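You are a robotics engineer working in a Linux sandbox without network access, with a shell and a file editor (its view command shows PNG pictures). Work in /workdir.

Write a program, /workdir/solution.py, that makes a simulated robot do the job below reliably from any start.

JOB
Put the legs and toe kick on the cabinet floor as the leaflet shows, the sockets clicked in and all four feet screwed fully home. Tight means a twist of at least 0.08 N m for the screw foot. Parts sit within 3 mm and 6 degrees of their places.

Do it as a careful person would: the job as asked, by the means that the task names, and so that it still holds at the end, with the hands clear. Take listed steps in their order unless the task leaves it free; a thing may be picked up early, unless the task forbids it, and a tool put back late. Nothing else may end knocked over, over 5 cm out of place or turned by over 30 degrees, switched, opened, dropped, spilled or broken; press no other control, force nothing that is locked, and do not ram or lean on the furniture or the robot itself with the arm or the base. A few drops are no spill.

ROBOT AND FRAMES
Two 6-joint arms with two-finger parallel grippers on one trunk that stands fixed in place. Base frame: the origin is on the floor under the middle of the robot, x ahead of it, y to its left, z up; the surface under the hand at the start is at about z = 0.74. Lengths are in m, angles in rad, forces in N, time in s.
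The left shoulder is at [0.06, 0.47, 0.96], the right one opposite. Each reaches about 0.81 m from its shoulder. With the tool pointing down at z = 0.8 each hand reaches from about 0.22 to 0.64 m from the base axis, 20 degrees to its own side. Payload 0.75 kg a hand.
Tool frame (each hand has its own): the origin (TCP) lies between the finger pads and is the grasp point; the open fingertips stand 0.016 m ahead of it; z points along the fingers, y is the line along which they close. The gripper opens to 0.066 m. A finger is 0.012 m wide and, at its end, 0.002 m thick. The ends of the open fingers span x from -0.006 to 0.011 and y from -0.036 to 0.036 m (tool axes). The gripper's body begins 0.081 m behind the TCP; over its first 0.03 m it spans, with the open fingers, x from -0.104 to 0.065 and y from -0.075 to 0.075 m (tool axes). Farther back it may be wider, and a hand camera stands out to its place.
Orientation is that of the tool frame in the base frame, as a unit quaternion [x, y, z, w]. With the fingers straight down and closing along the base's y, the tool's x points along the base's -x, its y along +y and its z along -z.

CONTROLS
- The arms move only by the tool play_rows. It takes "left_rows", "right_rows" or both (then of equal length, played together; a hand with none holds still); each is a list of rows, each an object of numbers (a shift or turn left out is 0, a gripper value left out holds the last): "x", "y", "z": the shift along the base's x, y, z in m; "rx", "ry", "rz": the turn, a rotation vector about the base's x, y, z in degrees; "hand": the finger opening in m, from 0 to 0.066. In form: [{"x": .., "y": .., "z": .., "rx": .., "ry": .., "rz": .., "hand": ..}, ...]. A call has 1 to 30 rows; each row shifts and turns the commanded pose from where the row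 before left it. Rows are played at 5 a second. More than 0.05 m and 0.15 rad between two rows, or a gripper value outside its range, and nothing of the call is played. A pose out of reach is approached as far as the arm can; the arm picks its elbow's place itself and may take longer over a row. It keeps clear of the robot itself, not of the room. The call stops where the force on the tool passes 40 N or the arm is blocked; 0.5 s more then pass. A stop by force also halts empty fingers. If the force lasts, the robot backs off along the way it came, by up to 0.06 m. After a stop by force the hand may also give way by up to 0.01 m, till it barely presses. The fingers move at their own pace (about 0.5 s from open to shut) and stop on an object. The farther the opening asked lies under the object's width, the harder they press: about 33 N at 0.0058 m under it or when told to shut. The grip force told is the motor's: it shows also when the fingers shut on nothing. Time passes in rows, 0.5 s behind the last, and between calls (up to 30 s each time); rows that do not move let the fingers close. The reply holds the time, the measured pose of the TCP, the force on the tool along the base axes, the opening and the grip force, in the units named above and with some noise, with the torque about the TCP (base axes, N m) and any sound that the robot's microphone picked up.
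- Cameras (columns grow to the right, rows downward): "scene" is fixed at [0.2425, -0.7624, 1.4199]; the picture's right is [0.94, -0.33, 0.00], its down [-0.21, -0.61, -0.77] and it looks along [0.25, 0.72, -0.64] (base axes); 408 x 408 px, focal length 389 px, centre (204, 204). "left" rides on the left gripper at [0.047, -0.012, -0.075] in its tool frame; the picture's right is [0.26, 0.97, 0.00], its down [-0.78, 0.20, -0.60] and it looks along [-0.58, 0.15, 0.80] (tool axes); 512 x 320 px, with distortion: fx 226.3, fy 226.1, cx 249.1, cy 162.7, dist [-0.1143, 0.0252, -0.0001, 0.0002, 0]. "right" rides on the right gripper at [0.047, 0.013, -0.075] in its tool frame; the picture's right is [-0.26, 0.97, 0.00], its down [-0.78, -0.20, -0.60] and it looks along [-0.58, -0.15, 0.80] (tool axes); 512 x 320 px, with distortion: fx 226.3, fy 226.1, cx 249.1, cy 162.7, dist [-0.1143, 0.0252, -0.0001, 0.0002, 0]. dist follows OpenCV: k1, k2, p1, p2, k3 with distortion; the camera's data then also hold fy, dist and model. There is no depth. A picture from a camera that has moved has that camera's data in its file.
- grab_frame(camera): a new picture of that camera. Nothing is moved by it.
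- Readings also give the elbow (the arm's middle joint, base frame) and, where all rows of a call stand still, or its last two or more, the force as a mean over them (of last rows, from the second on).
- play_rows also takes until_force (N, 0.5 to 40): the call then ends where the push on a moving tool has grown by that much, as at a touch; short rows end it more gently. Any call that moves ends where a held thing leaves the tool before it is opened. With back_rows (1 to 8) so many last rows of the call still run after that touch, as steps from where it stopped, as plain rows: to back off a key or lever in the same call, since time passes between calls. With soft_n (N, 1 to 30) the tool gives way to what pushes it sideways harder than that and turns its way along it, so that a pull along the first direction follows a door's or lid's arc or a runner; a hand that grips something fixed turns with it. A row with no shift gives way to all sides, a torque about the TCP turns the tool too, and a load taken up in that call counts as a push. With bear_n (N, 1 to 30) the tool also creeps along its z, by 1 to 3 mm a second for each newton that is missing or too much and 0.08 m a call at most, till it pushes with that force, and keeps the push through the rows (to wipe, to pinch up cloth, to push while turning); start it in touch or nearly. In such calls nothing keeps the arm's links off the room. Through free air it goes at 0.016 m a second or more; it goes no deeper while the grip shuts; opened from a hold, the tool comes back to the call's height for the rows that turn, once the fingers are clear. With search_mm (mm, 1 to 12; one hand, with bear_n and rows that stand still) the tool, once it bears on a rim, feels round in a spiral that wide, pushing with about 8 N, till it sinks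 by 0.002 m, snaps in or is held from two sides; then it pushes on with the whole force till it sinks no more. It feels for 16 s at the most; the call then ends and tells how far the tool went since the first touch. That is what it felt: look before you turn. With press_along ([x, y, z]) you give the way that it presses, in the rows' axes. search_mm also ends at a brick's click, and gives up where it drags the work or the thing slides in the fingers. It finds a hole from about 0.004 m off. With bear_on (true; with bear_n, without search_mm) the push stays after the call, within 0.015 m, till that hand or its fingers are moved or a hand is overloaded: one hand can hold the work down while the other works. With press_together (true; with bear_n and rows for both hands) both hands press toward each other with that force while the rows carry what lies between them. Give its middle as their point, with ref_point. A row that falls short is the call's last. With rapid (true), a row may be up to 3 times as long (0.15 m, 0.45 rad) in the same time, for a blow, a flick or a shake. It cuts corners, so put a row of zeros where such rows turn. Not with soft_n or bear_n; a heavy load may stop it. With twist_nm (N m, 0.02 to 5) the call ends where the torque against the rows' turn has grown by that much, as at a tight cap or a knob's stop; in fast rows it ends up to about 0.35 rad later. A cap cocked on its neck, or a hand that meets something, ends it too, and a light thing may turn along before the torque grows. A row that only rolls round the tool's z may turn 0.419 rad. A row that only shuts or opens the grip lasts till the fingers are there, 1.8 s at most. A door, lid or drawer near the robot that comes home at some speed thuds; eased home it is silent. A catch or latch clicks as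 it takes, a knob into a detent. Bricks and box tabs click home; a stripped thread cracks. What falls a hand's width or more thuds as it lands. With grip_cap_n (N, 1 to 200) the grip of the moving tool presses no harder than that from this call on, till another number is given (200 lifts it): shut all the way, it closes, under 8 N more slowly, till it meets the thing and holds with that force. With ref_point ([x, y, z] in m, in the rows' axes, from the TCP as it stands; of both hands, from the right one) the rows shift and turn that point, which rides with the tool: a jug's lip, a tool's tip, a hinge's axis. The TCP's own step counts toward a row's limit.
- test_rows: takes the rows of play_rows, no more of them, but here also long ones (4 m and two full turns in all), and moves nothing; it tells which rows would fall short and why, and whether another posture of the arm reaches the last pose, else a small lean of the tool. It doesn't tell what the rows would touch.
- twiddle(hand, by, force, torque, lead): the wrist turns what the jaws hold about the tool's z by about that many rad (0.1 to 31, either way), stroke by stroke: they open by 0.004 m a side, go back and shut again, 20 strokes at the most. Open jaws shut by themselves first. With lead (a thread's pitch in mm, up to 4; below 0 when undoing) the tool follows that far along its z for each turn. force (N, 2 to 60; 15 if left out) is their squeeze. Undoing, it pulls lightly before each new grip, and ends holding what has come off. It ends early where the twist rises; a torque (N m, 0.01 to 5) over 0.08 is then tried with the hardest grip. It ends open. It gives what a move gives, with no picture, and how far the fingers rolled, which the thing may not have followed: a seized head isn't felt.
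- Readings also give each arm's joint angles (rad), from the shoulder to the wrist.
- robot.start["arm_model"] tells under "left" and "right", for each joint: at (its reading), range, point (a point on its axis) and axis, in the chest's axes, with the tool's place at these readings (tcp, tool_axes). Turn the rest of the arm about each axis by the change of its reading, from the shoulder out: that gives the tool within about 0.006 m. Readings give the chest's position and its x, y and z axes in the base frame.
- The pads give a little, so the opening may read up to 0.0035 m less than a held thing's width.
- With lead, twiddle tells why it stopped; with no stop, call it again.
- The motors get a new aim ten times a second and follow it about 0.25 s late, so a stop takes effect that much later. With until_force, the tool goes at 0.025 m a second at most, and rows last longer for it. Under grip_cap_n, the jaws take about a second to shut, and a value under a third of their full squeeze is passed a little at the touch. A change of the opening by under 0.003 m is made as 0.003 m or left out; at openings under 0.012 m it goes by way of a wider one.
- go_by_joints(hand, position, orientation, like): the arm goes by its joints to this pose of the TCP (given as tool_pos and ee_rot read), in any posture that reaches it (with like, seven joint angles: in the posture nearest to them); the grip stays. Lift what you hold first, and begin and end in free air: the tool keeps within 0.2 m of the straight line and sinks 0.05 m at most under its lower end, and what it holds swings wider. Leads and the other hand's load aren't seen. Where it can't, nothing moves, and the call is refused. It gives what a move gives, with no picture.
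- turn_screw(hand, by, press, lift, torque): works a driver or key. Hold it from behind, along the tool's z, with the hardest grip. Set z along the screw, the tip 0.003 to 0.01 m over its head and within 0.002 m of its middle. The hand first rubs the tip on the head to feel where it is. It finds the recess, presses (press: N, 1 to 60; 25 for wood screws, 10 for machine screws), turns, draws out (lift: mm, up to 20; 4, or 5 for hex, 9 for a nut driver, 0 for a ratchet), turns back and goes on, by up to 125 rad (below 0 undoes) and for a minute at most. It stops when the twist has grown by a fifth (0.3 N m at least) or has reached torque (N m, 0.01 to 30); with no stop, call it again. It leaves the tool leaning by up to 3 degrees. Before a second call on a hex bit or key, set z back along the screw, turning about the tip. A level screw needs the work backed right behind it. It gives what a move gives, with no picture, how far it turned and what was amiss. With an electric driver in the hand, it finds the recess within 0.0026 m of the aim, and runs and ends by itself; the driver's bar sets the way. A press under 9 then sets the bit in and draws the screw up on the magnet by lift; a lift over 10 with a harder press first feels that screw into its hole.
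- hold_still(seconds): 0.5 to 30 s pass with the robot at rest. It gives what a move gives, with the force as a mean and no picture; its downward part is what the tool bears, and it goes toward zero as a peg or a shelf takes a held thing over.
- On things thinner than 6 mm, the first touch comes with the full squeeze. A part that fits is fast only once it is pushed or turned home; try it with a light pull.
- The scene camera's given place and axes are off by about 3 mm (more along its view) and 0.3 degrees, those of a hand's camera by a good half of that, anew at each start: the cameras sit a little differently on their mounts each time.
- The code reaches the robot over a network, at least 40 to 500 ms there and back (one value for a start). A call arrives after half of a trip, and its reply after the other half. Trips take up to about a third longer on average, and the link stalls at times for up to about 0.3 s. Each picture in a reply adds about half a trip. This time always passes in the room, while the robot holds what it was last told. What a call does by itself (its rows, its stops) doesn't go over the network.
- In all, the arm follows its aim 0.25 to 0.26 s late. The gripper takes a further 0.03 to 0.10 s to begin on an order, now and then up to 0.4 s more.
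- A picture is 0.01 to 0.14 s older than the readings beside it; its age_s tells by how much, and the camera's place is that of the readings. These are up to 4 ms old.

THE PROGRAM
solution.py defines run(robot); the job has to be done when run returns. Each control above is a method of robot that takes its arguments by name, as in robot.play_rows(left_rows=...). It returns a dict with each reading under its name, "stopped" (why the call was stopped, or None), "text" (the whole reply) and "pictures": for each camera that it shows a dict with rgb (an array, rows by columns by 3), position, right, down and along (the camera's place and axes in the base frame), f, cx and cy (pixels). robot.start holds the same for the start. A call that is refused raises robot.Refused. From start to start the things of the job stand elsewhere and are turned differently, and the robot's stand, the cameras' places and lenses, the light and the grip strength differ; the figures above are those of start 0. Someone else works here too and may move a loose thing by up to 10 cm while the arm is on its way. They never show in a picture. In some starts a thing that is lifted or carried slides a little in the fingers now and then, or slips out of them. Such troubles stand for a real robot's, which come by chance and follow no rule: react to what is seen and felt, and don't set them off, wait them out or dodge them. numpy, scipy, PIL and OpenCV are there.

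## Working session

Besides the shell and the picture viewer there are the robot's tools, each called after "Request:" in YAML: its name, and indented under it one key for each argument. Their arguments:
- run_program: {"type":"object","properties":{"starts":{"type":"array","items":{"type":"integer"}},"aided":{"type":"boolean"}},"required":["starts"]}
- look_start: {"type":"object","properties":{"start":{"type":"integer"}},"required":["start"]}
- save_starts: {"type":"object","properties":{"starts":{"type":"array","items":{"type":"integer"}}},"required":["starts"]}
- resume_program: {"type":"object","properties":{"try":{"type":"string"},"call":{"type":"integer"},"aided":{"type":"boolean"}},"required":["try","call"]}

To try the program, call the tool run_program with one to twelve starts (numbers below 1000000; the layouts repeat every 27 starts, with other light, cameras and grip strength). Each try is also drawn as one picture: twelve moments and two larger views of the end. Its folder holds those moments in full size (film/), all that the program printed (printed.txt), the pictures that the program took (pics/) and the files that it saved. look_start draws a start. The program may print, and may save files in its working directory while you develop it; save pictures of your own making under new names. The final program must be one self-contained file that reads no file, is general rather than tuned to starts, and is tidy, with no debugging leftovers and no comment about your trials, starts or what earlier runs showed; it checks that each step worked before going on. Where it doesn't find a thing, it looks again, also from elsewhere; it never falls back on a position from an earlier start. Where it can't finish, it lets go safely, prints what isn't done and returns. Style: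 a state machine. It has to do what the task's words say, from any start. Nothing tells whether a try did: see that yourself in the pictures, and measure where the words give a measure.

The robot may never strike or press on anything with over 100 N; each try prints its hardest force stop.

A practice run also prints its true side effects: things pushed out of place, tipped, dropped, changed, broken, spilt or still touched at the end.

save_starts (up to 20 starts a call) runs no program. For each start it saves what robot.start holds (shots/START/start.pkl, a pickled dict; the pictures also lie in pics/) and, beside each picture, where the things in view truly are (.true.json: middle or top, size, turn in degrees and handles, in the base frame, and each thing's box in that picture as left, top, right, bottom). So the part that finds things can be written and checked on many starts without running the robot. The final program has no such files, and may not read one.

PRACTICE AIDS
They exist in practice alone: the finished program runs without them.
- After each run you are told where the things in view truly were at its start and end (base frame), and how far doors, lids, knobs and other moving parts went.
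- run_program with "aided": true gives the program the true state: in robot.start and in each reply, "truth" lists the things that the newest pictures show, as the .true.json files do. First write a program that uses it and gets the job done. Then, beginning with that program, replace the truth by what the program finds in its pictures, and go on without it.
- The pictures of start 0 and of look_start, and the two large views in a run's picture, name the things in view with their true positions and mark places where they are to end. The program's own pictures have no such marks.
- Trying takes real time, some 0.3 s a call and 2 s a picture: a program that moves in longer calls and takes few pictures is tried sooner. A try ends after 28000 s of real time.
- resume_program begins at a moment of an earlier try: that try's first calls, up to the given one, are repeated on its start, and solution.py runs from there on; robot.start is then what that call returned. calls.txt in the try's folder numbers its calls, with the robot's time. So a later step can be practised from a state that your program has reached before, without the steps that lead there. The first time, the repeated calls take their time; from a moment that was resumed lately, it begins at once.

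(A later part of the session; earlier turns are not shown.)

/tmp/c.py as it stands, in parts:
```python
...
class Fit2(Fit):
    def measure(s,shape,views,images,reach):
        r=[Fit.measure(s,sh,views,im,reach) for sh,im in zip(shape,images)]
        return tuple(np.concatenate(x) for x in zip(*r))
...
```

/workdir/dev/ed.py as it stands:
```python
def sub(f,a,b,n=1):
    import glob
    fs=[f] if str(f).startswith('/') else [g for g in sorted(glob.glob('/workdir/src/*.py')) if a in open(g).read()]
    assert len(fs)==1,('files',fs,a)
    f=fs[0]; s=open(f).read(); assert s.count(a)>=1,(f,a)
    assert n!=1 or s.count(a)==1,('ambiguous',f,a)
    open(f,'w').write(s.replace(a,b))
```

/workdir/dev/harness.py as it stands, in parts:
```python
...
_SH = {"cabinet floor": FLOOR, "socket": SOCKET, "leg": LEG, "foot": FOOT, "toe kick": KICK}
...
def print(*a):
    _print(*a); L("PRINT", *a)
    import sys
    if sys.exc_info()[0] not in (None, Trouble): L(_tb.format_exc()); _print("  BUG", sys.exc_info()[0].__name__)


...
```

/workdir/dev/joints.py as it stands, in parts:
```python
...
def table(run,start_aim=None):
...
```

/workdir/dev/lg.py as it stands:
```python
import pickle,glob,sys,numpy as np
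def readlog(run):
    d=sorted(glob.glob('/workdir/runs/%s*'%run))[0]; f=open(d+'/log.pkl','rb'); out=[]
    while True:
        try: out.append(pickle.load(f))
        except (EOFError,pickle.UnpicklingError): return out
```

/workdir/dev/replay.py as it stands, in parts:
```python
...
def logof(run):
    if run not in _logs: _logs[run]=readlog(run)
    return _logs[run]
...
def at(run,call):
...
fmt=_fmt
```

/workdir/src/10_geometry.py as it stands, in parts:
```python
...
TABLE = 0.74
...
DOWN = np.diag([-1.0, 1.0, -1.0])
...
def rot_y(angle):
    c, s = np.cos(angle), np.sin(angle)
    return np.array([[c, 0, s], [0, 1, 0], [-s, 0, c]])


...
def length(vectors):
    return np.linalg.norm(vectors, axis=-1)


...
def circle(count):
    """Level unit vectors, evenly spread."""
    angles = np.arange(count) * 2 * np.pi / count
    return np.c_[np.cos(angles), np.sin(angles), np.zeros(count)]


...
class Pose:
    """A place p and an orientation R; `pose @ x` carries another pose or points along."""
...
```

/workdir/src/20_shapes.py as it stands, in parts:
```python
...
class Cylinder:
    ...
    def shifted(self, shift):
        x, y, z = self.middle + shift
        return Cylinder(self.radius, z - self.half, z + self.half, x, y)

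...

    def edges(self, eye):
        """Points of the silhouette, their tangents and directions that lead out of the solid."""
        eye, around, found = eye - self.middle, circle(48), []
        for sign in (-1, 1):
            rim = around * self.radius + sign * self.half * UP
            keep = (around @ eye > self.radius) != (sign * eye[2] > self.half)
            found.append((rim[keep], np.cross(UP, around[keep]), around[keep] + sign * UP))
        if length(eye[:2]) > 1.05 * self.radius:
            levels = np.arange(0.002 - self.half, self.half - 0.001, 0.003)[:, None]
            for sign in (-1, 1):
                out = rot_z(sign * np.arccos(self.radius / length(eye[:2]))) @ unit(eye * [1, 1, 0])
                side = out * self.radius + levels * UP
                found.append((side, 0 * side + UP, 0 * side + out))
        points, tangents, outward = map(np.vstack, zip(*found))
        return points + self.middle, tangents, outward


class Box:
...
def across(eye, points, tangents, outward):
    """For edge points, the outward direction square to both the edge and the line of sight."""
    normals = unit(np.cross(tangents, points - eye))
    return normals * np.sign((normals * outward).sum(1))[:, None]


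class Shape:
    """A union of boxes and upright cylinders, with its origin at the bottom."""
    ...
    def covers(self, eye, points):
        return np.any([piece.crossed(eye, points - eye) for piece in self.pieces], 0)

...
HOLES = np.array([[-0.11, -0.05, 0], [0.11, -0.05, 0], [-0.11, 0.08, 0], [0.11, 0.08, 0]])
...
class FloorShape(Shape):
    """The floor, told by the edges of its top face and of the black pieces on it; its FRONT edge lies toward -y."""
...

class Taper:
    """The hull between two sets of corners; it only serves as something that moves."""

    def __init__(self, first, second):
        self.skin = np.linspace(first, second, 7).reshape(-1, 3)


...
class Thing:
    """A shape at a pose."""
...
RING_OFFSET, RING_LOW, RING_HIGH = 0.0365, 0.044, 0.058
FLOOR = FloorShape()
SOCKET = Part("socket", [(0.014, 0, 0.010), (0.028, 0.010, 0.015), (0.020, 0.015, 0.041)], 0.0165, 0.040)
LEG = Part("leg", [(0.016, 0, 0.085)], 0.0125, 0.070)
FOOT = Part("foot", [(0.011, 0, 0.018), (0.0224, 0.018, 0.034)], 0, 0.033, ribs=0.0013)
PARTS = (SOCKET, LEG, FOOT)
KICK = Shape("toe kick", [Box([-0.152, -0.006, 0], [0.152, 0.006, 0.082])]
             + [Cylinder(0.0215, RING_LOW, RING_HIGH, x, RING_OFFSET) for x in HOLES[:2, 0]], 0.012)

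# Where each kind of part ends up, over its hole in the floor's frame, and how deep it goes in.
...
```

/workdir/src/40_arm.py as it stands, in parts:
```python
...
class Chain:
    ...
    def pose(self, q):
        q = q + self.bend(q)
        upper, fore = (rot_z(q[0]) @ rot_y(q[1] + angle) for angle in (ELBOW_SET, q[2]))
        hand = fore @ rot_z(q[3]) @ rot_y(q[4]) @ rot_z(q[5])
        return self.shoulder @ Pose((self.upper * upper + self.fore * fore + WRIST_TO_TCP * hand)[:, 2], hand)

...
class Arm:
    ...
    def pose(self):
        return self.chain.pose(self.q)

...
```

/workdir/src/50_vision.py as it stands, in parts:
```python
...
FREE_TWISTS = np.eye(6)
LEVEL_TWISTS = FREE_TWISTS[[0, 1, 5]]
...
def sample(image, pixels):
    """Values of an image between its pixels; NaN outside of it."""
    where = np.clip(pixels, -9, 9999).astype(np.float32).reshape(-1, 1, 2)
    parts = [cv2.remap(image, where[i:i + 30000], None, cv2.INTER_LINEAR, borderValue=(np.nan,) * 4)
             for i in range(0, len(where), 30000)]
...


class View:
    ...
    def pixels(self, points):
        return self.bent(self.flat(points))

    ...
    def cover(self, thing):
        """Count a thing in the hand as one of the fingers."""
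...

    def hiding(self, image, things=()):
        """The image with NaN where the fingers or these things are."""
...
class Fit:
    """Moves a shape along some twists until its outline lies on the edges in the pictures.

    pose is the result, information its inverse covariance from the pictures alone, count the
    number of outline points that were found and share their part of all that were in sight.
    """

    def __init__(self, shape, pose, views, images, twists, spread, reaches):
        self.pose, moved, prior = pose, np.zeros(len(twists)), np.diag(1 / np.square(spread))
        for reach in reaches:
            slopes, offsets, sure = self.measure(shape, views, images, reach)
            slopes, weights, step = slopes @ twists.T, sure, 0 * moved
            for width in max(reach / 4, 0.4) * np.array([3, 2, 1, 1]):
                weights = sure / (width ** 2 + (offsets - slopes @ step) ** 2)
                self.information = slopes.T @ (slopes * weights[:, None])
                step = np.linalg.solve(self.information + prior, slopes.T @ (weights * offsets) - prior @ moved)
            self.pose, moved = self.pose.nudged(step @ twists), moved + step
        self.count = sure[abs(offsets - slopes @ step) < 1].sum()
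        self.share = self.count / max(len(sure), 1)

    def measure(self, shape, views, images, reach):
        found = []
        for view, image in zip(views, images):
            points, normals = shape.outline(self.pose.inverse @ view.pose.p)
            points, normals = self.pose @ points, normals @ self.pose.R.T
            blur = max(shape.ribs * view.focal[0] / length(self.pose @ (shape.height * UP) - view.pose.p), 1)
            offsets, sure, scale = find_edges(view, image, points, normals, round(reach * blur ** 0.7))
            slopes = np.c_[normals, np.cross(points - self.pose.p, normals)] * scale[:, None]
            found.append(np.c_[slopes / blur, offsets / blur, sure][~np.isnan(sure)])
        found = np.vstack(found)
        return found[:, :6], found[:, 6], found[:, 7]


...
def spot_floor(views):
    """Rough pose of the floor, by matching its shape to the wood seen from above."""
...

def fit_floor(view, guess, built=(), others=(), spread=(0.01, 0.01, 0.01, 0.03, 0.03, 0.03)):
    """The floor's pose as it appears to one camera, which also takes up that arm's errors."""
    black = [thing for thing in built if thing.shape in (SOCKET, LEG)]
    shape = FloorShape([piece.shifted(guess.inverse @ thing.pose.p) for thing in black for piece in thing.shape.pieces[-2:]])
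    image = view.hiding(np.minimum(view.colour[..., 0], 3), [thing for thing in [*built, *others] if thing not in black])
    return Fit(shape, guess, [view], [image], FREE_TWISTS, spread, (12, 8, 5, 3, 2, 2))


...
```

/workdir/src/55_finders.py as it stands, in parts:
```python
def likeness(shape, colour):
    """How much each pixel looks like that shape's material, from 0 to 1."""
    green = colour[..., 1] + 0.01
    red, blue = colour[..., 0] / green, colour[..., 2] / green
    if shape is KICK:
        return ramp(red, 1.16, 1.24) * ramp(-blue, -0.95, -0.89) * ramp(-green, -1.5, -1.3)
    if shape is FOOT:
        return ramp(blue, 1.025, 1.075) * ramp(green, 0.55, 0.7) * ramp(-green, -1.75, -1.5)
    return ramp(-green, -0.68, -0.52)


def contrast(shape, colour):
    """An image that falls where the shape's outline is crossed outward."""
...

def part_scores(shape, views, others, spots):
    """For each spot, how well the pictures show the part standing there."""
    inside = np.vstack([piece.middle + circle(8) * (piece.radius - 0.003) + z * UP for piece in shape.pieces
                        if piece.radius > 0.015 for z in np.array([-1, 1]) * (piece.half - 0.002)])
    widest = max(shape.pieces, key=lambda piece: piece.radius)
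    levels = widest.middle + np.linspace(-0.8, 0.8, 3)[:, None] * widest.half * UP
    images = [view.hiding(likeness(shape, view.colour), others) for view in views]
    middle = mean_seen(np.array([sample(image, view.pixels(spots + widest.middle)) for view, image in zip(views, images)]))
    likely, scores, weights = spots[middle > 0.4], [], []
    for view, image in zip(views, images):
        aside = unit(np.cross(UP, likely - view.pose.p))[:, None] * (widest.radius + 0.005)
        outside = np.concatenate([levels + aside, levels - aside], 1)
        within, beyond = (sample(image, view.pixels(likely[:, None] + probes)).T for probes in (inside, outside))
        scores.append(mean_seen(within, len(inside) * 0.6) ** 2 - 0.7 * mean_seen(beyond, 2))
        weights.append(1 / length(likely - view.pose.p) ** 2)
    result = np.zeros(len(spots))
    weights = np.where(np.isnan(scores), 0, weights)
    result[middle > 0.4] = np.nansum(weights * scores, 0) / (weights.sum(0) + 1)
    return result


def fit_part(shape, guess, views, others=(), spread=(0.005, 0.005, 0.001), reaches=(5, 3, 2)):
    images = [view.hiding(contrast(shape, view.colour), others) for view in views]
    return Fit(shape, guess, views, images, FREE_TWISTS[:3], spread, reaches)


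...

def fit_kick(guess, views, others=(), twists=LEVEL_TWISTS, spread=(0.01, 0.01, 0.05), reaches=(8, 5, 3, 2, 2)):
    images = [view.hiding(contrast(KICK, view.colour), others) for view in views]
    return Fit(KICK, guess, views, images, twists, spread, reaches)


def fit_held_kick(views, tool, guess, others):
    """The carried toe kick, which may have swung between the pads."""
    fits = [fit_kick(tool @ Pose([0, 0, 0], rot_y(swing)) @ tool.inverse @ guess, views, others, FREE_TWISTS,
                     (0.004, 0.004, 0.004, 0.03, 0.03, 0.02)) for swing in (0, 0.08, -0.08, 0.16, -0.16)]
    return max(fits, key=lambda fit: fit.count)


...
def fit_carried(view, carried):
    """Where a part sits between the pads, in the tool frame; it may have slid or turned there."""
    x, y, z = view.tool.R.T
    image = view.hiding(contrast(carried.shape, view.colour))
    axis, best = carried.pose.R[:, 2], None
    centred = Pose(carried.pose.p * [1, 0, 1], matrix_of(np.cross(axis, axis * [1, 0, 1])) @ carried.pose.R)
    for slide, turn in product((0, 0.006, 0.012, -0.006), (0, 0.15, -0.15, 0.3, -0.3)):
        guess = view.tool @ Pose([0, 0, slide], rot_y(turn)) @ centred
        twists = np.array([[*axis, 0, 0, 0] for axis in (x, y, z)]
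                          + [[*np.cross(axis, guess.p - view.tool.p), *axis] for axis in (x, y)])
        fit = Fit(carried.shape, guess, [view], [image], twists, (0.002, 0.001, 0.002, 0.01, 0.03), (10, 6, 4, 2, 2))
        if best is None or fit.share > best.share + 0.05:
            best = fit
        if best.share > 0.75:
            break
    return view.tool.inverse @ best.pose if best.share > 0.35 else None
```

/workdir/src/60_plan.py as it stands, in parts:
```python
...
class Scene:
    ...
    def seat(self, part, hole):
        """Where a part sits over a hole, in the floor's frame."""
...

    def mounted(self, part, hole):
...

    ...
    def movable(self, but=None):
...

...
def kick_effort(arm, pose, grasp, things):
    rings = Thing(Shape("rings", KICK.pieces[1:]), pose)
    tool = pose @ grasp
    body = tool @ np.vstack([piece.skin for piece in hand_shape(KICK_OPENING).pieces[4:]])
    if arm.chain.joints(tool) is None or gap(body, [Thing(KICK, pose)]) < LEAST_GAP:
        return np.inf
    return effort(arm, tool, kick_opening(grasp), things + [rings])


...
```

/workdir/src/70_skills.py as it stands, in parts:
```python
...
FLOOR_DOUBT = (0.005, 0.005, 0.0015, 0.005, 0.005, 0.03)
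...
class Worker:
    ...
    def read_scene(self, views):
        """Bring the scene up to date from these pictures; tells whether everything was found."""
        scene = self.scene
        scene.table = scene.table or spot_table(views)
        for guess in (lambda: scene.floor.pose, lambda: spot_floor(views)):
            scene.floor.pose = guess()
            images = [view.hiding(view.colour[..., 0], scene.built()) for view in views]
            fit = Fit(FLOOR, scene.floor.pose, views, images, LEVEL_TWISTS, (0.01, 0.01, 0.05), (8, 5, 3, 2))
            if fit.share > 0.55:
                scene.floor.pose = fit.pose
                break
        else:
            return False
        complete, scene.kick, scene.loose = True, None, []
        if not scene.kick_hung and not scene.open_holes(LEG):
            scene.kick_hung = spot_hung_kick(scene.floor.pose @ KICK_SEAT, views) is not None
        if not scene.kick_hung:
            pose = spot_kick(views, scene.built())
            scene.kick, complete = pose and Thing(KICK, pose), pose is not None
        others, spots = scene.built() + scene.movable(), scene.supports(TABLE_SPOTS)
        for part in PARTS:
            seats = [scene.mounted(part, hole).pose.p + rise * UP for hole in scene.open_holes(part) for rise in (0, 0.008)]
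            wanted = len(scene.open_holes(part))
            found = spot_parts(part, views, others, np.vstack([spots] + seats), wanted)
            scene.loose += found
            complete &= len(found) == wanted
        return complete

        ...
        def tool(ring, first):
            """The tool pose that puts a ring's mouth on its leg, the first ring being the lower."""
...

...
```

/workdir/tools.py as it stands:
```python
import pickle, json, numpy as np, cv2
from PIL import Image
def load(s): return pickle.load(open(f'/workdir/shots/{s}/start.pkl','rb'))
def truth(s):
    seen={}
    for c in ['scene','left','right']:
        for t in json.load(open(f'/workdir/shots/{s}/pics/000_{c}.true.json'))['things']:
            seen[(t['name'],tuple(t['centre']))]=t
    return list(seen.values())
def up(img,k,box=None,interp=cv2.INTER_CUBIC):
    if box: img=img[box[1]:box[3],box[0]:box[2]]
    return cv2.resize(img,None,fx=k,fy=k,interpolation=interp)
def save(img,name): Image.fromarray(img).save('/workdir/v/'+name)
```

View /workdir/v/a.png

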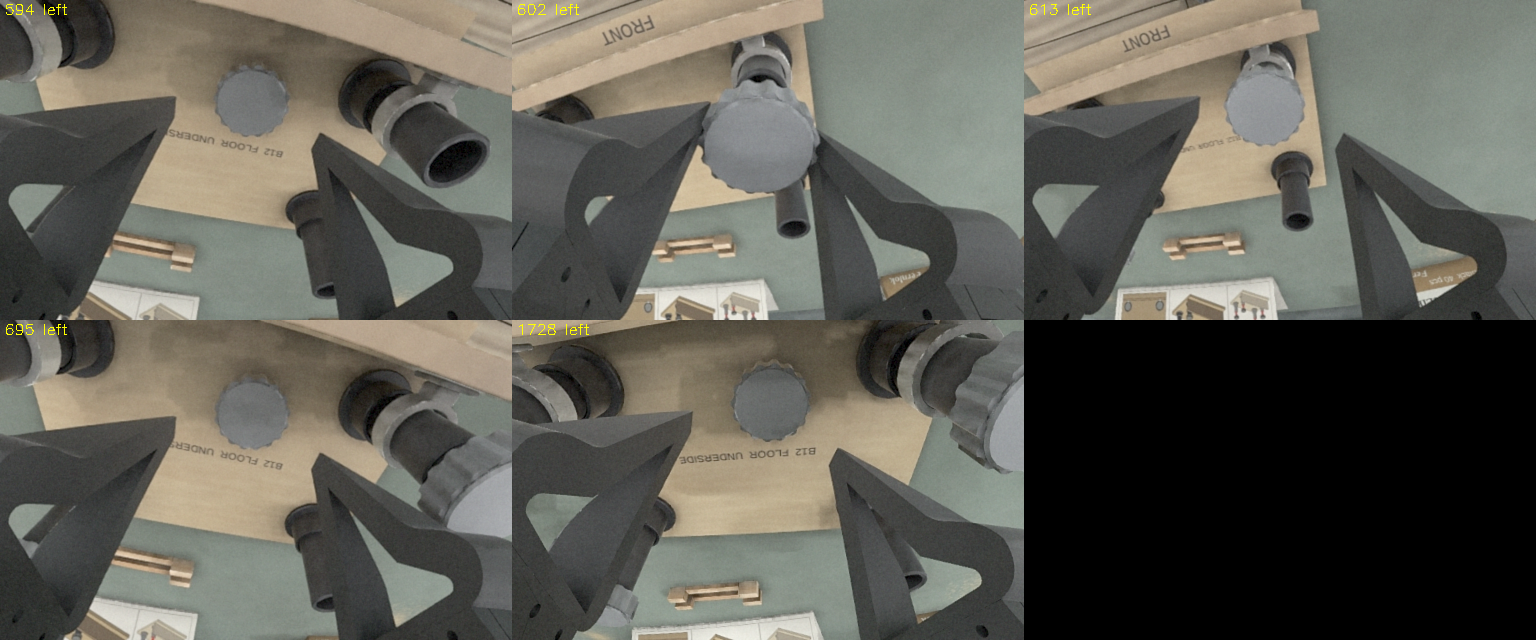

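```bash
cd /workdir && cat > /tmp/a.py <<'E'
exec(open('/workdir/dev/ed.py').read())
sub(0,'''    def edges(self, eye):
        eye, axes, found = eye - self.middle, np.eye(3), []
        for along, first, second in product(range(3), (-1, 1), (-1, 1)):
            i, j = (along + 1) % 3, (along + 2) % 3
            if (first * eye[i] > self.half[i]) != (second * eye[j] > self.half[j]):
''','''    def edges(self, eye, faces=(1,)):
        """The edges of which the eye sees so many faces: 1 for the silhouette, 2 for the creases."""
        eye, axes, found = eye - self.middle, np.eye(3), []
        for along, first, second in product(range(3), (-1, 1), (-1, 1)):
            i, j = (along + 1) % 3, (along + 2) % 3
            if sum([first * eye[i] > self.half[i], second * eye[j] > self.half[j]]) in faces:
''')
sub(0,'''    return normals * np.sign((normals * outward).sum(1))[:, None]
''','''    return np.where((normals * outward).sum(1, keepdims=True) < 0, -normals, normals)
''')
sub(0,'''class Taper:
''','''class Board(Shape):
    """The toe kick's board alone, told by all of its edges."""

    def outline(self, eye):
        edges = self.pieces[0].edges(eye, faces=(1, 2))
        free = ~RINGS.covers(eye, edges[0])
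        return edges[0][free], across(eye, *edges)[free]


class Rings(Shape):
    """The toe kick's rings alone, as far as they are clear of the board."""

    def outline(self, eye):
        points, normals = super().outline(eye)
        free = (points[:, 1] > 0.02) & ((eye[1] > 0) | ~BOARD.covers(eye, points + 0.001 * normals))
        return points[free], normals[free]


class Taper:
''')
sub(0,'''KICK = Shape("toe kick", [Box([-0.152, -0.006, 0], [0.152, 0.006, 0.082])]
             + [Cylinder(0.0215, RING_LOW, RING_HIGH, x, RING_OFFSET) for x in HOLES[:2, 0]], 0.012)
''','''BOARD = Board("board", [Box([-0.152, -0.006, 0], [0.152, 0.006, 0.082])])
RINGS = Rings("rings", [Cylinder(0.0215, RING_LOW, RING_HIGH, x, RING_OFFSET) for x in HOLES[:2, 0]])
KICK = Shape("toe kick", BOARD.pieces + RINGS.pieces, 0.012)
''')
sub(0,'''    rings = Thing(Shape("rings", KICK.pieces[1:]), pose)
''','')
sub(0,'''things + [rings])''','''things + [Thing(RINGS, pose)])''')
sub(0,'''    """Moves a shape along some twists until its outline lies on the edges in the pictures.

    pose is the result, information its inverse covariance from the pictures alone, count the
    number of outline points that were found and share their part of all that were in sight.
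    """

    def __init__(self, shape, pose, views, images, twists, spread, reaches):
        self.pose, moved, prior = pose, np.zeros(len(twists)), np.diag(1 / np.square(spread))
        for reach in reaches:
            slopes, offsets, sure = self.measure(shape, views, images, reach)
''','''    """Moves a thing along some twists until its outlines lie on the edges in (shape, view, image) sights.

    pose is the result, information its inverse covariance from the pictures alone, count the
    number of outline points that were found and share their part of all that were in sight.
    """

    def __init__(self, sights, pose, twists, spread, reaches):
        self.pose, moved, prior = pose, np.zeros(len(twists)), np.diag(1 / np.square(spread))
        for reach in reaches:
            slopes, offsets, sure = self.measure(sights, reach)
''')
sub(0,'''    def measure(self, shape, views, images, reach):
        found = []
        for view, image in zip(views, images):
''','''    def measure(self, sights, reach):
        found = []
        for shape, view, image in sights:
''')
sub(0,'''def fit_floor(view, guess, built=(), others=(), spread=(0.01, 0.01, 0.01, 0.03, 0.03, 0.03)):
    """The floor's pose as it appears to one camera, which also takes up that arm's errors."""
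    black = [thing for thing in built if thing.shape in (SOCKET, LEG)]
    shape = FloorShape([piece.shifted(guess.inverse @ thing.pose.p) for thing in black for piece in thing.shape.pieces[-2:]])
    image = view.hiding(np.minimum(view.colour[..., 0], 3), [thing for thing in [*built, *others] if thing not in black])
    return Fit(shape, guess, [view], [image], FREE_TWISTS, spread, (12, 8, 5, 3, 2, 2))
''','''def floor_sights(views, floor, built, others):
    """The floor is seen together with the sockets and legs that are built on it."""
    black = [thing for thing in built if thing.shape in (SOCKET, LEG)]
    shape = FloorShape([piece.shifted(floor.inverse @ thing.pose.p)
                        for thing in black for piece in thing.shape.pieces[-2:]])
    others = [thing for thing in [*built, *others] if thing not in black]
    return [(shape, view, view.hiding(np.minimum(view.colour[..., 0], 3), others)) for view in views]


def fit_floor(view, guess, built=(), others=(), spread=(0.01, 0.01, 0.01, 0.03, 0.03, 0.03)):
    """The floor's pose as it appears to one camera, which also takes up that arm's errors."""
    return Fit(floor_sights([view], guess, built, others), guess, FREE_TWISTS, spread, (12, 8, 5, 3, 2, 2))
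''')
sub(0,'''    if shape is KICK:
        return colour * [1, 1, 1.5]
''','''    if shape in (KICK, BOARD):
        return colour * [1, 1, 1.5]
    if shape is RINGS:
        return colour @ [-2.16, 0, 3]
''')
sub(0,'''def part_scores(''','''def sights_of(shape, views, others=()):
    return [(shape, view, view.hiding(contrast(shape, view.colour), others)) for view in views]


def part_scores(''')
sub(0,'''    images = [view.hiding(contrast(shape, view.colour), others) for view in views]
    return Fit(shape, guess, views, images, FREE_TWISTS[:3], spread, reaches)
''','''    return Fit(sights_of(shape, views, others), guess, FREE_TWISTS[:3], spread, reaches)
''')
sub(0,'''def fit_kick(guess, views, others=(), twists=LEVEL_TWISTS, spread=(0.01, 0.01, 0.05), reaches=(8, 5, 3, 2, 2)):
    images = [view.hiding(contrast(KICK, view.colour), others) for view in views]
    return Fit(KICK, guess, views, images, twists, spread, reaches)


def fit_held_kick(views, tool, guess, others):
    """The carried toe kick, which may have swung between the pads."""
    fits = [fit_kick(tool @ Pose([0, 0, 0], rot_y(swing)) @ tool.inverse @ guess, views, others, FREE_TWISTS,
                     (0.004, 0.004, 0.004, 0.03, 0.03, 0.02)) for swing in (0, 0.08, -0.08, 0.16, -0.16)]
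    return max(fits, key=lambda fit: fit.count)
''','''def fit_kick(guess, views, others=()):
    """The toe kick as it rests on the table."""
    return Fit(sights_of(KICK, views, others), guess, LEVEL_TWISTS, (0.01, 0.01, 0.05), (8, 5, 3, 2, 2))


def fit_raised_kick(guesses, views):
    """The toe kick over the floor, where its rings show more plainly than its wood."""
    sights = sights_of(BOARD, views) + sights_of(RINGS, views)
    fits = [Fit(sights, guess, FREE_TWISTS, (0.004, 0.004, 0.004, 0.03, 0.03, 0.02), (8, 5, 3, 2, 2)) for guess in guesses]
    return max(fits, key=lambda fit: fit.count)
''')
sub(0,'''    image = view.hiding(contrast(carried.shape, view.colour))
    axis, best''','''    sights = sights_of(carried.shape, [view])
    axis, best''')
sub(0,'''Fit(carried.shape, guess, [view], [image], twists,''','''Fit(sights, guess, twists,''')
sub(0,'''        for guess in (lambda: scene.floor.pose, lambda: spot_floor(views)):
            scene.floor.pose = guess()
            images = [view.hiding(view.colour[..., 0], scene.built()) for view in views]
            fit = Fit(FLOOR, scene.floor.pose, views, images, LEVEL_TWISTS, (0.01, 0.01, 0.05), (8, 5, 3, 2))
''','''        for guess in (lambda: scene.floor.pose, lambda: spot_floor(views)):
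            scene.floor.pose = guess()
            sights = floor_sights(views, scene.floor.pose, scene.built(), [])
            fit = Fit(sights, scene.floor.pose, LEVEL_TWISTS, (0.01, 0.01, 0.05), (8, 5, 3, 2))
''')
E
python /tmp/a.py; cat > /tmp/b.py <<'E'
exec(open('/workdir/dev/replay.py').read())
import re
job,v=at('040_start2',1728); print('foot colour',sample(v.colour,v.pixels(np.array([[.348,.012,.792]])+.01*circle(4))).round(2).tolist())
f=fit_part(FOOT,Pose([.35,.01,.758]),[v],job.scene.built()); print(fmt(f))
# all check_seated calls: offsets with the old and new floor fit
R=[]
for d in sorted(glob.glob('runs/040_*')):
    run=d.split('/')[-1]
    for m in re.finditer(r'> check_seated (\w) (\w+) (\d) #(\d+)\n\s*=fit_floor#(\d+) (.*)\n\s*=fit_part#\d+ (.*)',open(d+'/log.txt').read()):
        part,h,n=_SH[m[2]],int(m[3]),int(m[5])
        job,v=at(run,n); sc=job.scene
        if (part,h) in sc.placed and part is FOOT:
            if int(m[4])-[c[0] for c in pickle.load(open(d+'/ck.pkl','rb')) if c[0]<n][-1]>10: sc.turned[h]=20
        sc.placed.add((part,h)); sc.loose=[t for t in sc.loose if min(length(t.pose.p[:2]-np.array(x['centre'][:2])) for x in v.truth)<.01]
        mine=[t for t in sc.built() if length(t.pose.p-sc.mounted(part,h).pose.p)<1e-6]; rest=[t for t in sc.built() if length(t.pose.p-sc.mounted(part,h).pose.p)>1e-6]
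        row=[]
        for built,others in (((),sc.built()+sc.movable()),(rest,mine+sc.movable())):
            fl=fit_floor(v,sc.floor.pose,built,others,FLOOR_DOUBT); seat=fl.pose@sc.seat(part,h)
            fit=fit_part(part,seat,[v],sc.built(but_hole=h),(.002,.002,.004)); row+=[*(fit.pose.p-seat.p)*1e3,fit.share,(fl.pose.p[2]-TABLE)*1e3,fl.share,fl.count]
        R.append((run,n,part.name,row))
for name in ('socket','leg','foot'):
    A=np.array([r[3] for r in R if r[2]==name]); np.set_printoptions(precision=2)
    for k in (0,7): print(name,len(A),'old' if k==0 else 'new','mean',A[:,k:k+7].mean(0),'sd',A[:,k:k+7].std(0),'maxoff %.1f'%length(A[:,k:k+3]).max(),'min share %.2f %.2f'%(A[:,k+3].min(),A[:,k+5].min()))
for r in R:
    if length(np.array(r[3][7:10]))>3 or abs(r[3][11])>4: print(r[:3],np.array(r[3]))
E
time python /tmp/b.py
```

```text
foot colour [[0.6600000262260437, 0.6200000047683716, 0.6700000166893005], [0.6600000262260437, 0.6200000047683716, 0.6800000071525574], [0.6700000166893005, 0.6299999952316284, 0.6800000071525574], [0.6800000071525574, 0.6399999856948853, 0.699999988079071]]
<[346.7  14.6 757.8] y0.0 l0.0> share 0.87 n 50
socket 48 old mean [  0.07  -0.05  -1.53   0.75   0.01   0.99 154.9 ] sd [ 0.28  0.54  0.42  0.03  0.26  0.02 33.23] maxoff 2.7 min share 0.69 0.91
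socket 48 new mean [  0.08  -0.05  -1.73   0.75   0.08   0.94 201.13] sd [ 0.26  0.55  0.56  0.03  0.34  0.06 33.78] maxoff 3.1 min share 0.69 0.81
leg 48 old mean [  0.06  -0.08  -2.3    0.59   0.07   0.97 137.71] sd [ 0.24  0.42  0.61  0.03  0.35  0.04 16.99] maxoff 3.6 min share 0.53 0.84
leg 48 new mean [ -0.16  -0.09  -2.35   0.58  -0.02   0.93 309.73] sd [ 0.28  0.29  0.7   0.03  0.34  0.05 43.57] maxoff 4.1 min share 0.51 0.75
foot 160 old mean [ -0.56  -0.     0.58   0.96   0.1    0.96 126.25] sd [ 1.04  0.92  0.96  0.03  0.48  0.06 19.67] maxoff 3.9 min share 0.86 0.70
foot 160 new mean [ -0.92  -0.02   0.22   0.96   0.27   0.95 275.23] sd [ 1.11  1.29  1.22  0.03  0.54  0.05 40.06] maxoff 4.3 min share 0.86 0.75
('040_start10', 636, 'foot') [ -1.72   1.49   1.72   0.98   0.38   0.99 139.    -2.1    1.81   1.34   0.98   0.63   0.99 287.  ]
('040_start11', 348, 'leg') [  0.32  -0.14  -2.78   0.58  -0.09   0.99 133.     0.07   0.03  -3.11   0.57   0.09   0.98 290.  ]
('040_start11', 448, 'foot') [  1.09  -0.81   0.04   1.     1.79   0.73  88.    -2.83   0.01   1.12   1.     0.43   0.9  227.57]
('040_start12', 157, 'socket') [  0.49   0.42  -1.86   0.72  -0.49   0.96  64.     0.19   0.33  -3.01   0.7   -0.22   0.96 136.  ]
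('040_start12', 669, 'foot') [ -2.32   0.21   1.23   0.98  -0.23   0.98 131.    -2.34  -0.35   2.15   0.98  -0.56   0.98 252.99]
('040_start12', 729, 'foot') [  3.49   1.04  -0.18   0.87   2.74   0.95 126.    -2.22  -0.38   2.67   0.92  -0.46   0.98 260.  ]
('040_start13', 305, 'leg') [  0.27  -0.32  -2.93   0.57   0.3    1.   136.    -0.36  -0.03  -3.52   0.56   0.71   0.92 268.  ]
('040_start13', 615, 'foot') [ -2.26  -0.05   1.77   0.93  -0.02   1.    65.    -2.8   -0.92   2.59   0.98  -0.3    0.98 202.  ]
('040_start13', 617, 'foot') [ -1.81   1.24   1.98   0.98   0.22   0.99 144.    -2.42   1.61   0.84   0.98   0.69   0.98 280.  ]
('040_start14', 352, 'leg') [  0.49  -0.29  -2.91   0.61  -0.26   0.99 129.     0.13  -0.04  -3.41   0.61  -0.12   0.98 280.75]
('040_start14', 586, 'foot') [ -2.11  -0.03   1.9    1.    -0.19   0.96 126.    -2.64  -0.14   1.7    1.    -0.07   0.94 206.  ]
('040_start14', 623, 'foot') [ -2.69   0.3    1.91   0.98  -0.53   1.   139.    -2.59  -0.13   2.74   0.98  -0.98   0.98 257.  ]
('040_start14', 625, 'foot') [ -1.98   1.15   2.73   0.91  -0.44   1.   142.    -2.98   1.7    1.59   0.91   0.2    0.98 263.81]
('040_start14', 674, 'foot') [ -1.63   1.15   2.51   1.    -0.16   0.98 142.    -2.37   1.47   1.28   1.     0.41   0.99 268.  ]
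('040_start2', 246, 'leg') [  0.18   0.74  -3.33   0.55   0.48   0.87 123.6    0.28   0.32  -3.21   0.57   0.37   0.75 254.57]
('040_start2', 372, 'leg') [  0.29   0.3   -3.61   0.54   0.11   0.89 124.01  -0.27  -0.04  -4.09   0.54   0.19   0.88 267.18]
('040_start2', 1608, 'foot') [ -2.14  -0.95   3.07   0.97  -0.06   0.87 125.59  -2.35  -1.36   2.86   0.95  -0.02   0.81 282.59]
('040_start2', 1645, 'foot') [ -1.8   -0.08   1.68   0.93  -0.14   0.96  60.62  -2.19  -0.8    2.73   0.95  -0.87   0.97 196.89]
('040_start3', 276, 'leg') [  0.09   0.21  -2.53   0.58  -0.29   1.   133.    -0.16   0.01  -3.07   0.58  -0.13   0.88 263.  ]
('040_start3', 331, 'leg') [  0.25  -0.13  -2.63   0.61   0.09   0.96 136.    -0.21   0.23  -3.02   0.58   0.17   0.97 301.84]
('040_start3', 427, 'foot') [ -1.7   -0.01   0.84   0.9   -0.41   0.9  100.63  -2.44   0.57   1.89   0.93  -0.79   0.88 215.58]
('040_start3', 586, 'foot') [ -2.45   1.     1.66   0.93   0.04   0.99 149.    -2.43   0.69   2.38   0.93  -0.24   0.99 271.  ]
('040_start3', 588, 'foot') [ -2.44   1.66   1.84   0.9    0.09   0.99 147.    -2.98   1.88   1.24   0.9    0.42   0.98 273.  ]
('040_start6', 614, 'foot') [ -0.9   -0.86   2.07   0.88   1.08   0.8  103.06  -3.39  -0.07   2.72   0.91   0.39   0.88 189.99]
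('040_start6', 704, 'foot') [ -2.     1.29   2.39   0.98   0.02   0.95 134.32  -2.64   1.6    1.45   0.98   0.47   0.94 255.38]
('040_start6', 706, 'foot') [ -2.33   1.45   2.58   0.91  -0.19   1.   143.    -3.     1.75   1.67   0.93   0.32   0.99 265.25]
('040_start6', 769, 'foot') [ -2.27   0.64   1.82   1.     0.11   0.98 139.49  -2.83   0.97   0.91   0.97   0.56   0.96 259.59]
('040_start7', 273, 'socket') [ -0.37  -0.85  -1.56   0.75  -0.18   0.99 144.    -0.1   -0.99  -2.93   0.75   0.4    0.82 255.98]
('040_start7', 298, 'leg') [ -0.6   -0.82  -2.89   0.59  -0.02   0.99 183.    -0.36  -0.52  -3.18   0.56  -0.05   0.86 342.51]
('040_start7', 323, 'leg') [  0.28  -0.51  -2.9    0.56  -0.29   1.   136.     0.21  -0.34  -3.21   0.56  -0.21   0.87 258.  ]
('040_start7', 516, 'foot') [ -1.67  -0.99   2.71   1.     0.05   0.99 141.    -1.9   -1.31   2.2    1.     0.12   0.99 320.  ]
('040_start7', 631, 'foot') [ -1.54   1.51   2.32   0.95  -0.29   0.99 136.    -1.98   1.96   1.7    0.93   0.12   0.97 283.  ]
('040_start7', 682, 'foot') [ -1.67   0.05   1.43   1.    -0.59   0.96 117.2   -2.15  -0.54   2.15   0.97  -0.85   0.93 234.8 ]
('040_start8', 331, 'leg') [  0.16  -0.26  -2.41   0.6   -0.03   0.98 115.    -0.19  -0.07  -3.02   0.6    0.26   0.97 264.  ]
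('040_start8', 912, 'foot') [ -2.44   0.43   2.46   1.    -0.32   0.99 127.72  -2.54  -0.18   2.92   0.97  -0.6    0.98 247.68]
('040_start9', 301, 'leg') [  0.1   -1.04  -3.06   0.57   0.2    0.92 115.44  -0.34  -0.61  -3.37   0.56   0.13   0.88 349.32]
('040_start9', 603, 'foot') [ -2.15   1.5    2.03   0.95  -0.24   0.92 116.75  -2.28   1.93   1.57   0.95  -0.05   0.94 292.75]
('040_start9', 605, 'foot') [ -2.37   1.35   2.34   1.     0.14   0.89 114.91  -2.36   1.87   2.16   1.     0.25   0.94 291.47]
('040_start9', 665, 'foot') [ -2.34   0.84   2.14   0.97  -0.15   0.91 116.46  -2.25   1.58   2.65   1.    -0.09   0.91 288.08]
real	0m21.604s
user	0m19.531s
sys	0m1.961s
```

```bash
cd /workdir && cat >> dev/replay.py <<'E'
def stock(run,call):
    """job and the views of the take_stock that begins at that call (first round)"""
    cs=[n for name,n,k,r in logof(run)[1:] if name=='grab_frame' and n>call][:12]
    job,_=at(run,cs[0]); vs=[]
    for c in cs:
        _,v=at(run,c); v.arm=job.arms[v.arm.name=='right']; vs.append(v)
    return job,vs
E
cat > /tmp/b.py <<'E'
exec(open('/workdir/dev/replay.py').read())
import re
np.set_printoptions(precision=1)
job,v=at('040_start11',602); sc=job.scene; v.cover(Thing(FOOT,v.tool@Pose([.0016,.0005,.0317],DOWN))); sc.loose=[t for t in sc.loose if t.pose.p[1]<-.1]
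print(fmt(fit_floor(v,sc.floor.pose,sc.built(),sc.movable(),FLOOR_DOUBT)),fmt(fit_floor(v,sc.floor.pose,(),sc.built()+sc.movable(),FLOOR_DOUBT)))
for run,k in (('040_start11',0),('040_start2',0),('040_start8',0),('040_start8',-1),('040_start6',1),('040_start6',-1),('040_start14',0),('040_start1',0)):
    call=int(re.findall(r'> take_stock #(\d+)',open('runs/%s/log.txt'%run).read())[k])
    job,vs=stock(run,call); sc=job.scene
    fit=Fit(floor_sights(vs,sc.floor.pose,sc.built(),[]),sc.floor.pose,LEVEL_TWISTS,(.01,.01,.05),(8,5,3,2)); sc.floor.pose=fit.pose
    print(run,call,'floor %.2f'%fit.share,[round(fit_floor(v,sc.floor.pose,sc.built(),(),FLOOR_DOUBT).count) for v in vs])
    for part,name in ((LEG,'cabinet leg'),(FOOT,'screw foot')):
        o=''
        for h in range(4):
            seat=sc.mounted(part,h).pose; there=any(t['name']==name and length(np.array(t['centre'][:2])-seat.p[:2])<.01 for v in vs for t in v.truth)
            f=fit_part(part,seat,vs,sc.built(but_hole=h),(.002,.002,.004))
            s=part_scores(part,vs,sc.built(but_hole=h),seat.p[None])[0]
            o+=' | %s sh %.2f n%3d %s sc %.2f'%('Y' if there else 'n',f.share,f.count,(f.pose.p-seat.p)*1e3,s)
        print('  ',part.name,o)
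E
time python /tmp/b.py
```

```text
<[357.4  -5.9 742.4] y-86.7 l0.8> share 0.77 n 103 <[356.6  -7.9 743.7] y-89.7 l0.7> share 0.90 n 76
040_start11 617 floor 0.87 [327, 175, 11, 0, 105, 161, 318, 116, 12, 0, 93, 125]
   leg  | Y sh 0.14 n 11 [ 2.7  3.5 -0.3] sc 0.00 | Y sh 0.17 n 14 [ 1.   0.9 -6.9] sc 0.00 | Y sh 0.55 n324 [-0.   0.3 -1.9] sc 0.74 | Y sh 0.25 n152 [-1.1  0.4 -6.3] sc 0.01
   foot  | Y sh 1.00 n 33 [-2.5  1.2  4.4] sc 0.00 | Y sh 0.88 n 29 [-0.9 -0.4  1.7] sc 0.00 | n sh 0.35 n 92 [-0.8  0.1  0.6] sc 0.00 | Y sh 0.72 n198 [-0.4  0.5 -0.7] sc 0.75
040_start2 545 floor 0.85 [444, 228, 93, 0, 110, 201, 396, 268, 60, 0, 134, 157]
   leg  | Y sh 0.53 n219 [ 0.1  0.  -1.1] sc 0.55 | Y sh 0.39 n136 [0.4 0.  1. ] sc 0.62 | Y sh 0.52 n257 [-0.  -0.3 -1.8] sc 0.68 | Y sh 0.44 n245 [-0.4 -0.1 -1. ] sc 0.73
   foot  | n sh 0.28 n 44 [ 0.3 -3.3 -1. ] sc 0.00 | n sh 0.31 n 40 [1.7 0.2 3.9] sc 0.00 | n sh 0.27 n 51 [-1.5 -0.7  1. ] sc 0.00 | n sh 0.31 n 70 [-0.1 -0.1  0.4] sc 0.00
040_start8 108 floor 0.99 [372, 281, 126, 0, 102, 127, 314, 269, 110, 0, 62, 117]
   leg  | n sh 0.16 n103 [-1.1 -0.3 -3.4] sc 0.07 | n sh 0.25 n119 [ 0.3  0.1 -3. ] sc 0.00 | n sh 0.28 n163 [ 0.3 -0.8 -3.7] sc 0.00 | n sh 0.24 n152 [-0.1  0.1 -3.3] sc 0.00
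   foot  | n sh 0.12 n 31 [-0.   1.9  2.2] sc 0.00 | n sh 0.12 n 22 [-0.8  1.4  0.9] sc 0.00 | n sh 0.11 n 31 [ 1.8 -3.1 -1. ] sc 0.00 | n sh 0.10 n 31 [-0.1 -1.2 -0.7] sc 0.00
040_start8 1090 floor 0.96 [283, 117, 58, 0, 63, 120, 275, 154, 45, 0, 58, 114]
   leg  | Y sh 0.08 n 10 [ 2.6  0.5 -3.5] sc 0.00 | Y sh 0.36 n 29 [ 2.1  1.2 -5.2] sc 0.00 | Y sh 0.28 n140 [ 0.  -0.2 -9.6] sc 0.07 | Y sh 0.26 n128 [ -0.1   1.1 -11.8] sc 0.09
   foot  | Y sh 0.87 n 68 [-0.6 -0.1 -1.4] sc 0.00 | Y sh 0.94 n 30 [-0.6 -0.3  1.2] sc 0.00 | Y sh 0.66 n145 [ 0.3 -0.3 -0.8] sc 0.74 | Y sh 0.68 n155 [-0.1  0.7 -0.9] sc 0.76
040_start6 292 floor 0.91 [377, 199, 31, 0, 101, 178, 376, 179, 0, 0, 93, 130]
   leg  | n sh 0.30 n 77 [-0.6  0.2  4.8] sc 0.16 | n sh 0.27 n 87 [-0.3  1.3 -8.3] sc 0.12 | n sh 0.19 n103 [-1.4  0.2 -4.5] sc 0.07 | Y sh 0.58 n325 [-0.3 -0.  -2.2] sc 0.72
   foot  | n sh 0.09 n  7 [0.4 0.2 0.4] sc 0.00 | n sh 0.09 n 10 [-0.7 -0.1  1.2] sc 0.00 | n sh 0.16 n 39 [1.4 0.2 2.9] sc 0.00 | n sh 0.36 n 83 [-0.9  0.4 -0.4] sc 0.00
040_start6 952 floor 0.93 [243, 112, 25, 0, 67, 128, 274, 131, 11, 0, 83, 94]
   leg  | Y sh 0.09 n  6 [ 1.1  0.4 -0.6] sc 0.00 | Y sh 0.15 n 12 [ 1.7 -3.3 -5.1] sc 0.00 | Y sh 0.19 n 96 [-1.  -1.2 12. ] sc 0.05 | Y sh 0.22 n118 [-1.5  0.8 -5.8] sc 0.01
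   foot  | Y sh 0.93 n 27 [-0.9  0.   0.9] sc 0.00 | Y sh 0.88 n 30 [ 0.2  1.4 -1.9] sc 0.00 | Y sh 0.71 n169 [-0.5  0.4 -0.6] sc 0.87 | Y sh 0.68 n152 [-0.5 -0.1 -0.8] sc 0.84
040_start14 779 floor 0.96 [282, 132, 43, 0, 75, 122, 280, 117, 23, 0, 85, 116]
   leg  | Y sh 0.21 n 14 [ 1.4 -1.7 -6.4] sc 0.00 | Y sh 0.22 n 16 [ 1.5  1.5 -6.1] sc 0.00 | Y sh 0.22 n125 [ -0.3  -1.1 -12.4] sc 0.03 | Y sh 0.25 n128 [-0.7  0.2 -8.9] sc 0.08
   foot  | Y sh 0.93 n 26 [-0.6 -0.9  0.1] sc 0.00 | Y sh 0.96 n 26 [-0.7 -0.1  0.7] sc 0.00 | Y sh 0.73 n165 [-0.3 -0.2 -1.3] sc 0.90 | Y sh 0.76 n185 [ 0.1 -0.2 -1.1] sc 0.87
040_start1 416 floor 0.94 [404, 174, 31, 0, 75, 168, 417, 214, 16, 0, 96, 167]
   leg  | Y sh 0.40 n111 [-0.4 -0.  -0.6] sc 0.59 | Y sh 0.45 n132 [-0.1 -0.2 -1.1] sc 0.48 | Y sh 0.54 n264 [ 0.1 -0.2 -1.7] sc 0.73 | Y sh 0.60 n317 [ 0.2  0.2 -0.9] sc 0.71
   foot  | n sh 0.28 n 24 [ 2.7 -0.4  4.9] sc 0.00 | n sh 0.30 n 30 [ 1.1 -1.1  4.8] sc 0.00 | n sh 0.38 n 88 [-0.9  0.3  0.3] sc 0.00 | n sh 0.33 n 74 [-0.1  0.4  1. ] sc 0.00
real	0m13.536s
user	0m12.910s
sys	0m0.705s
```

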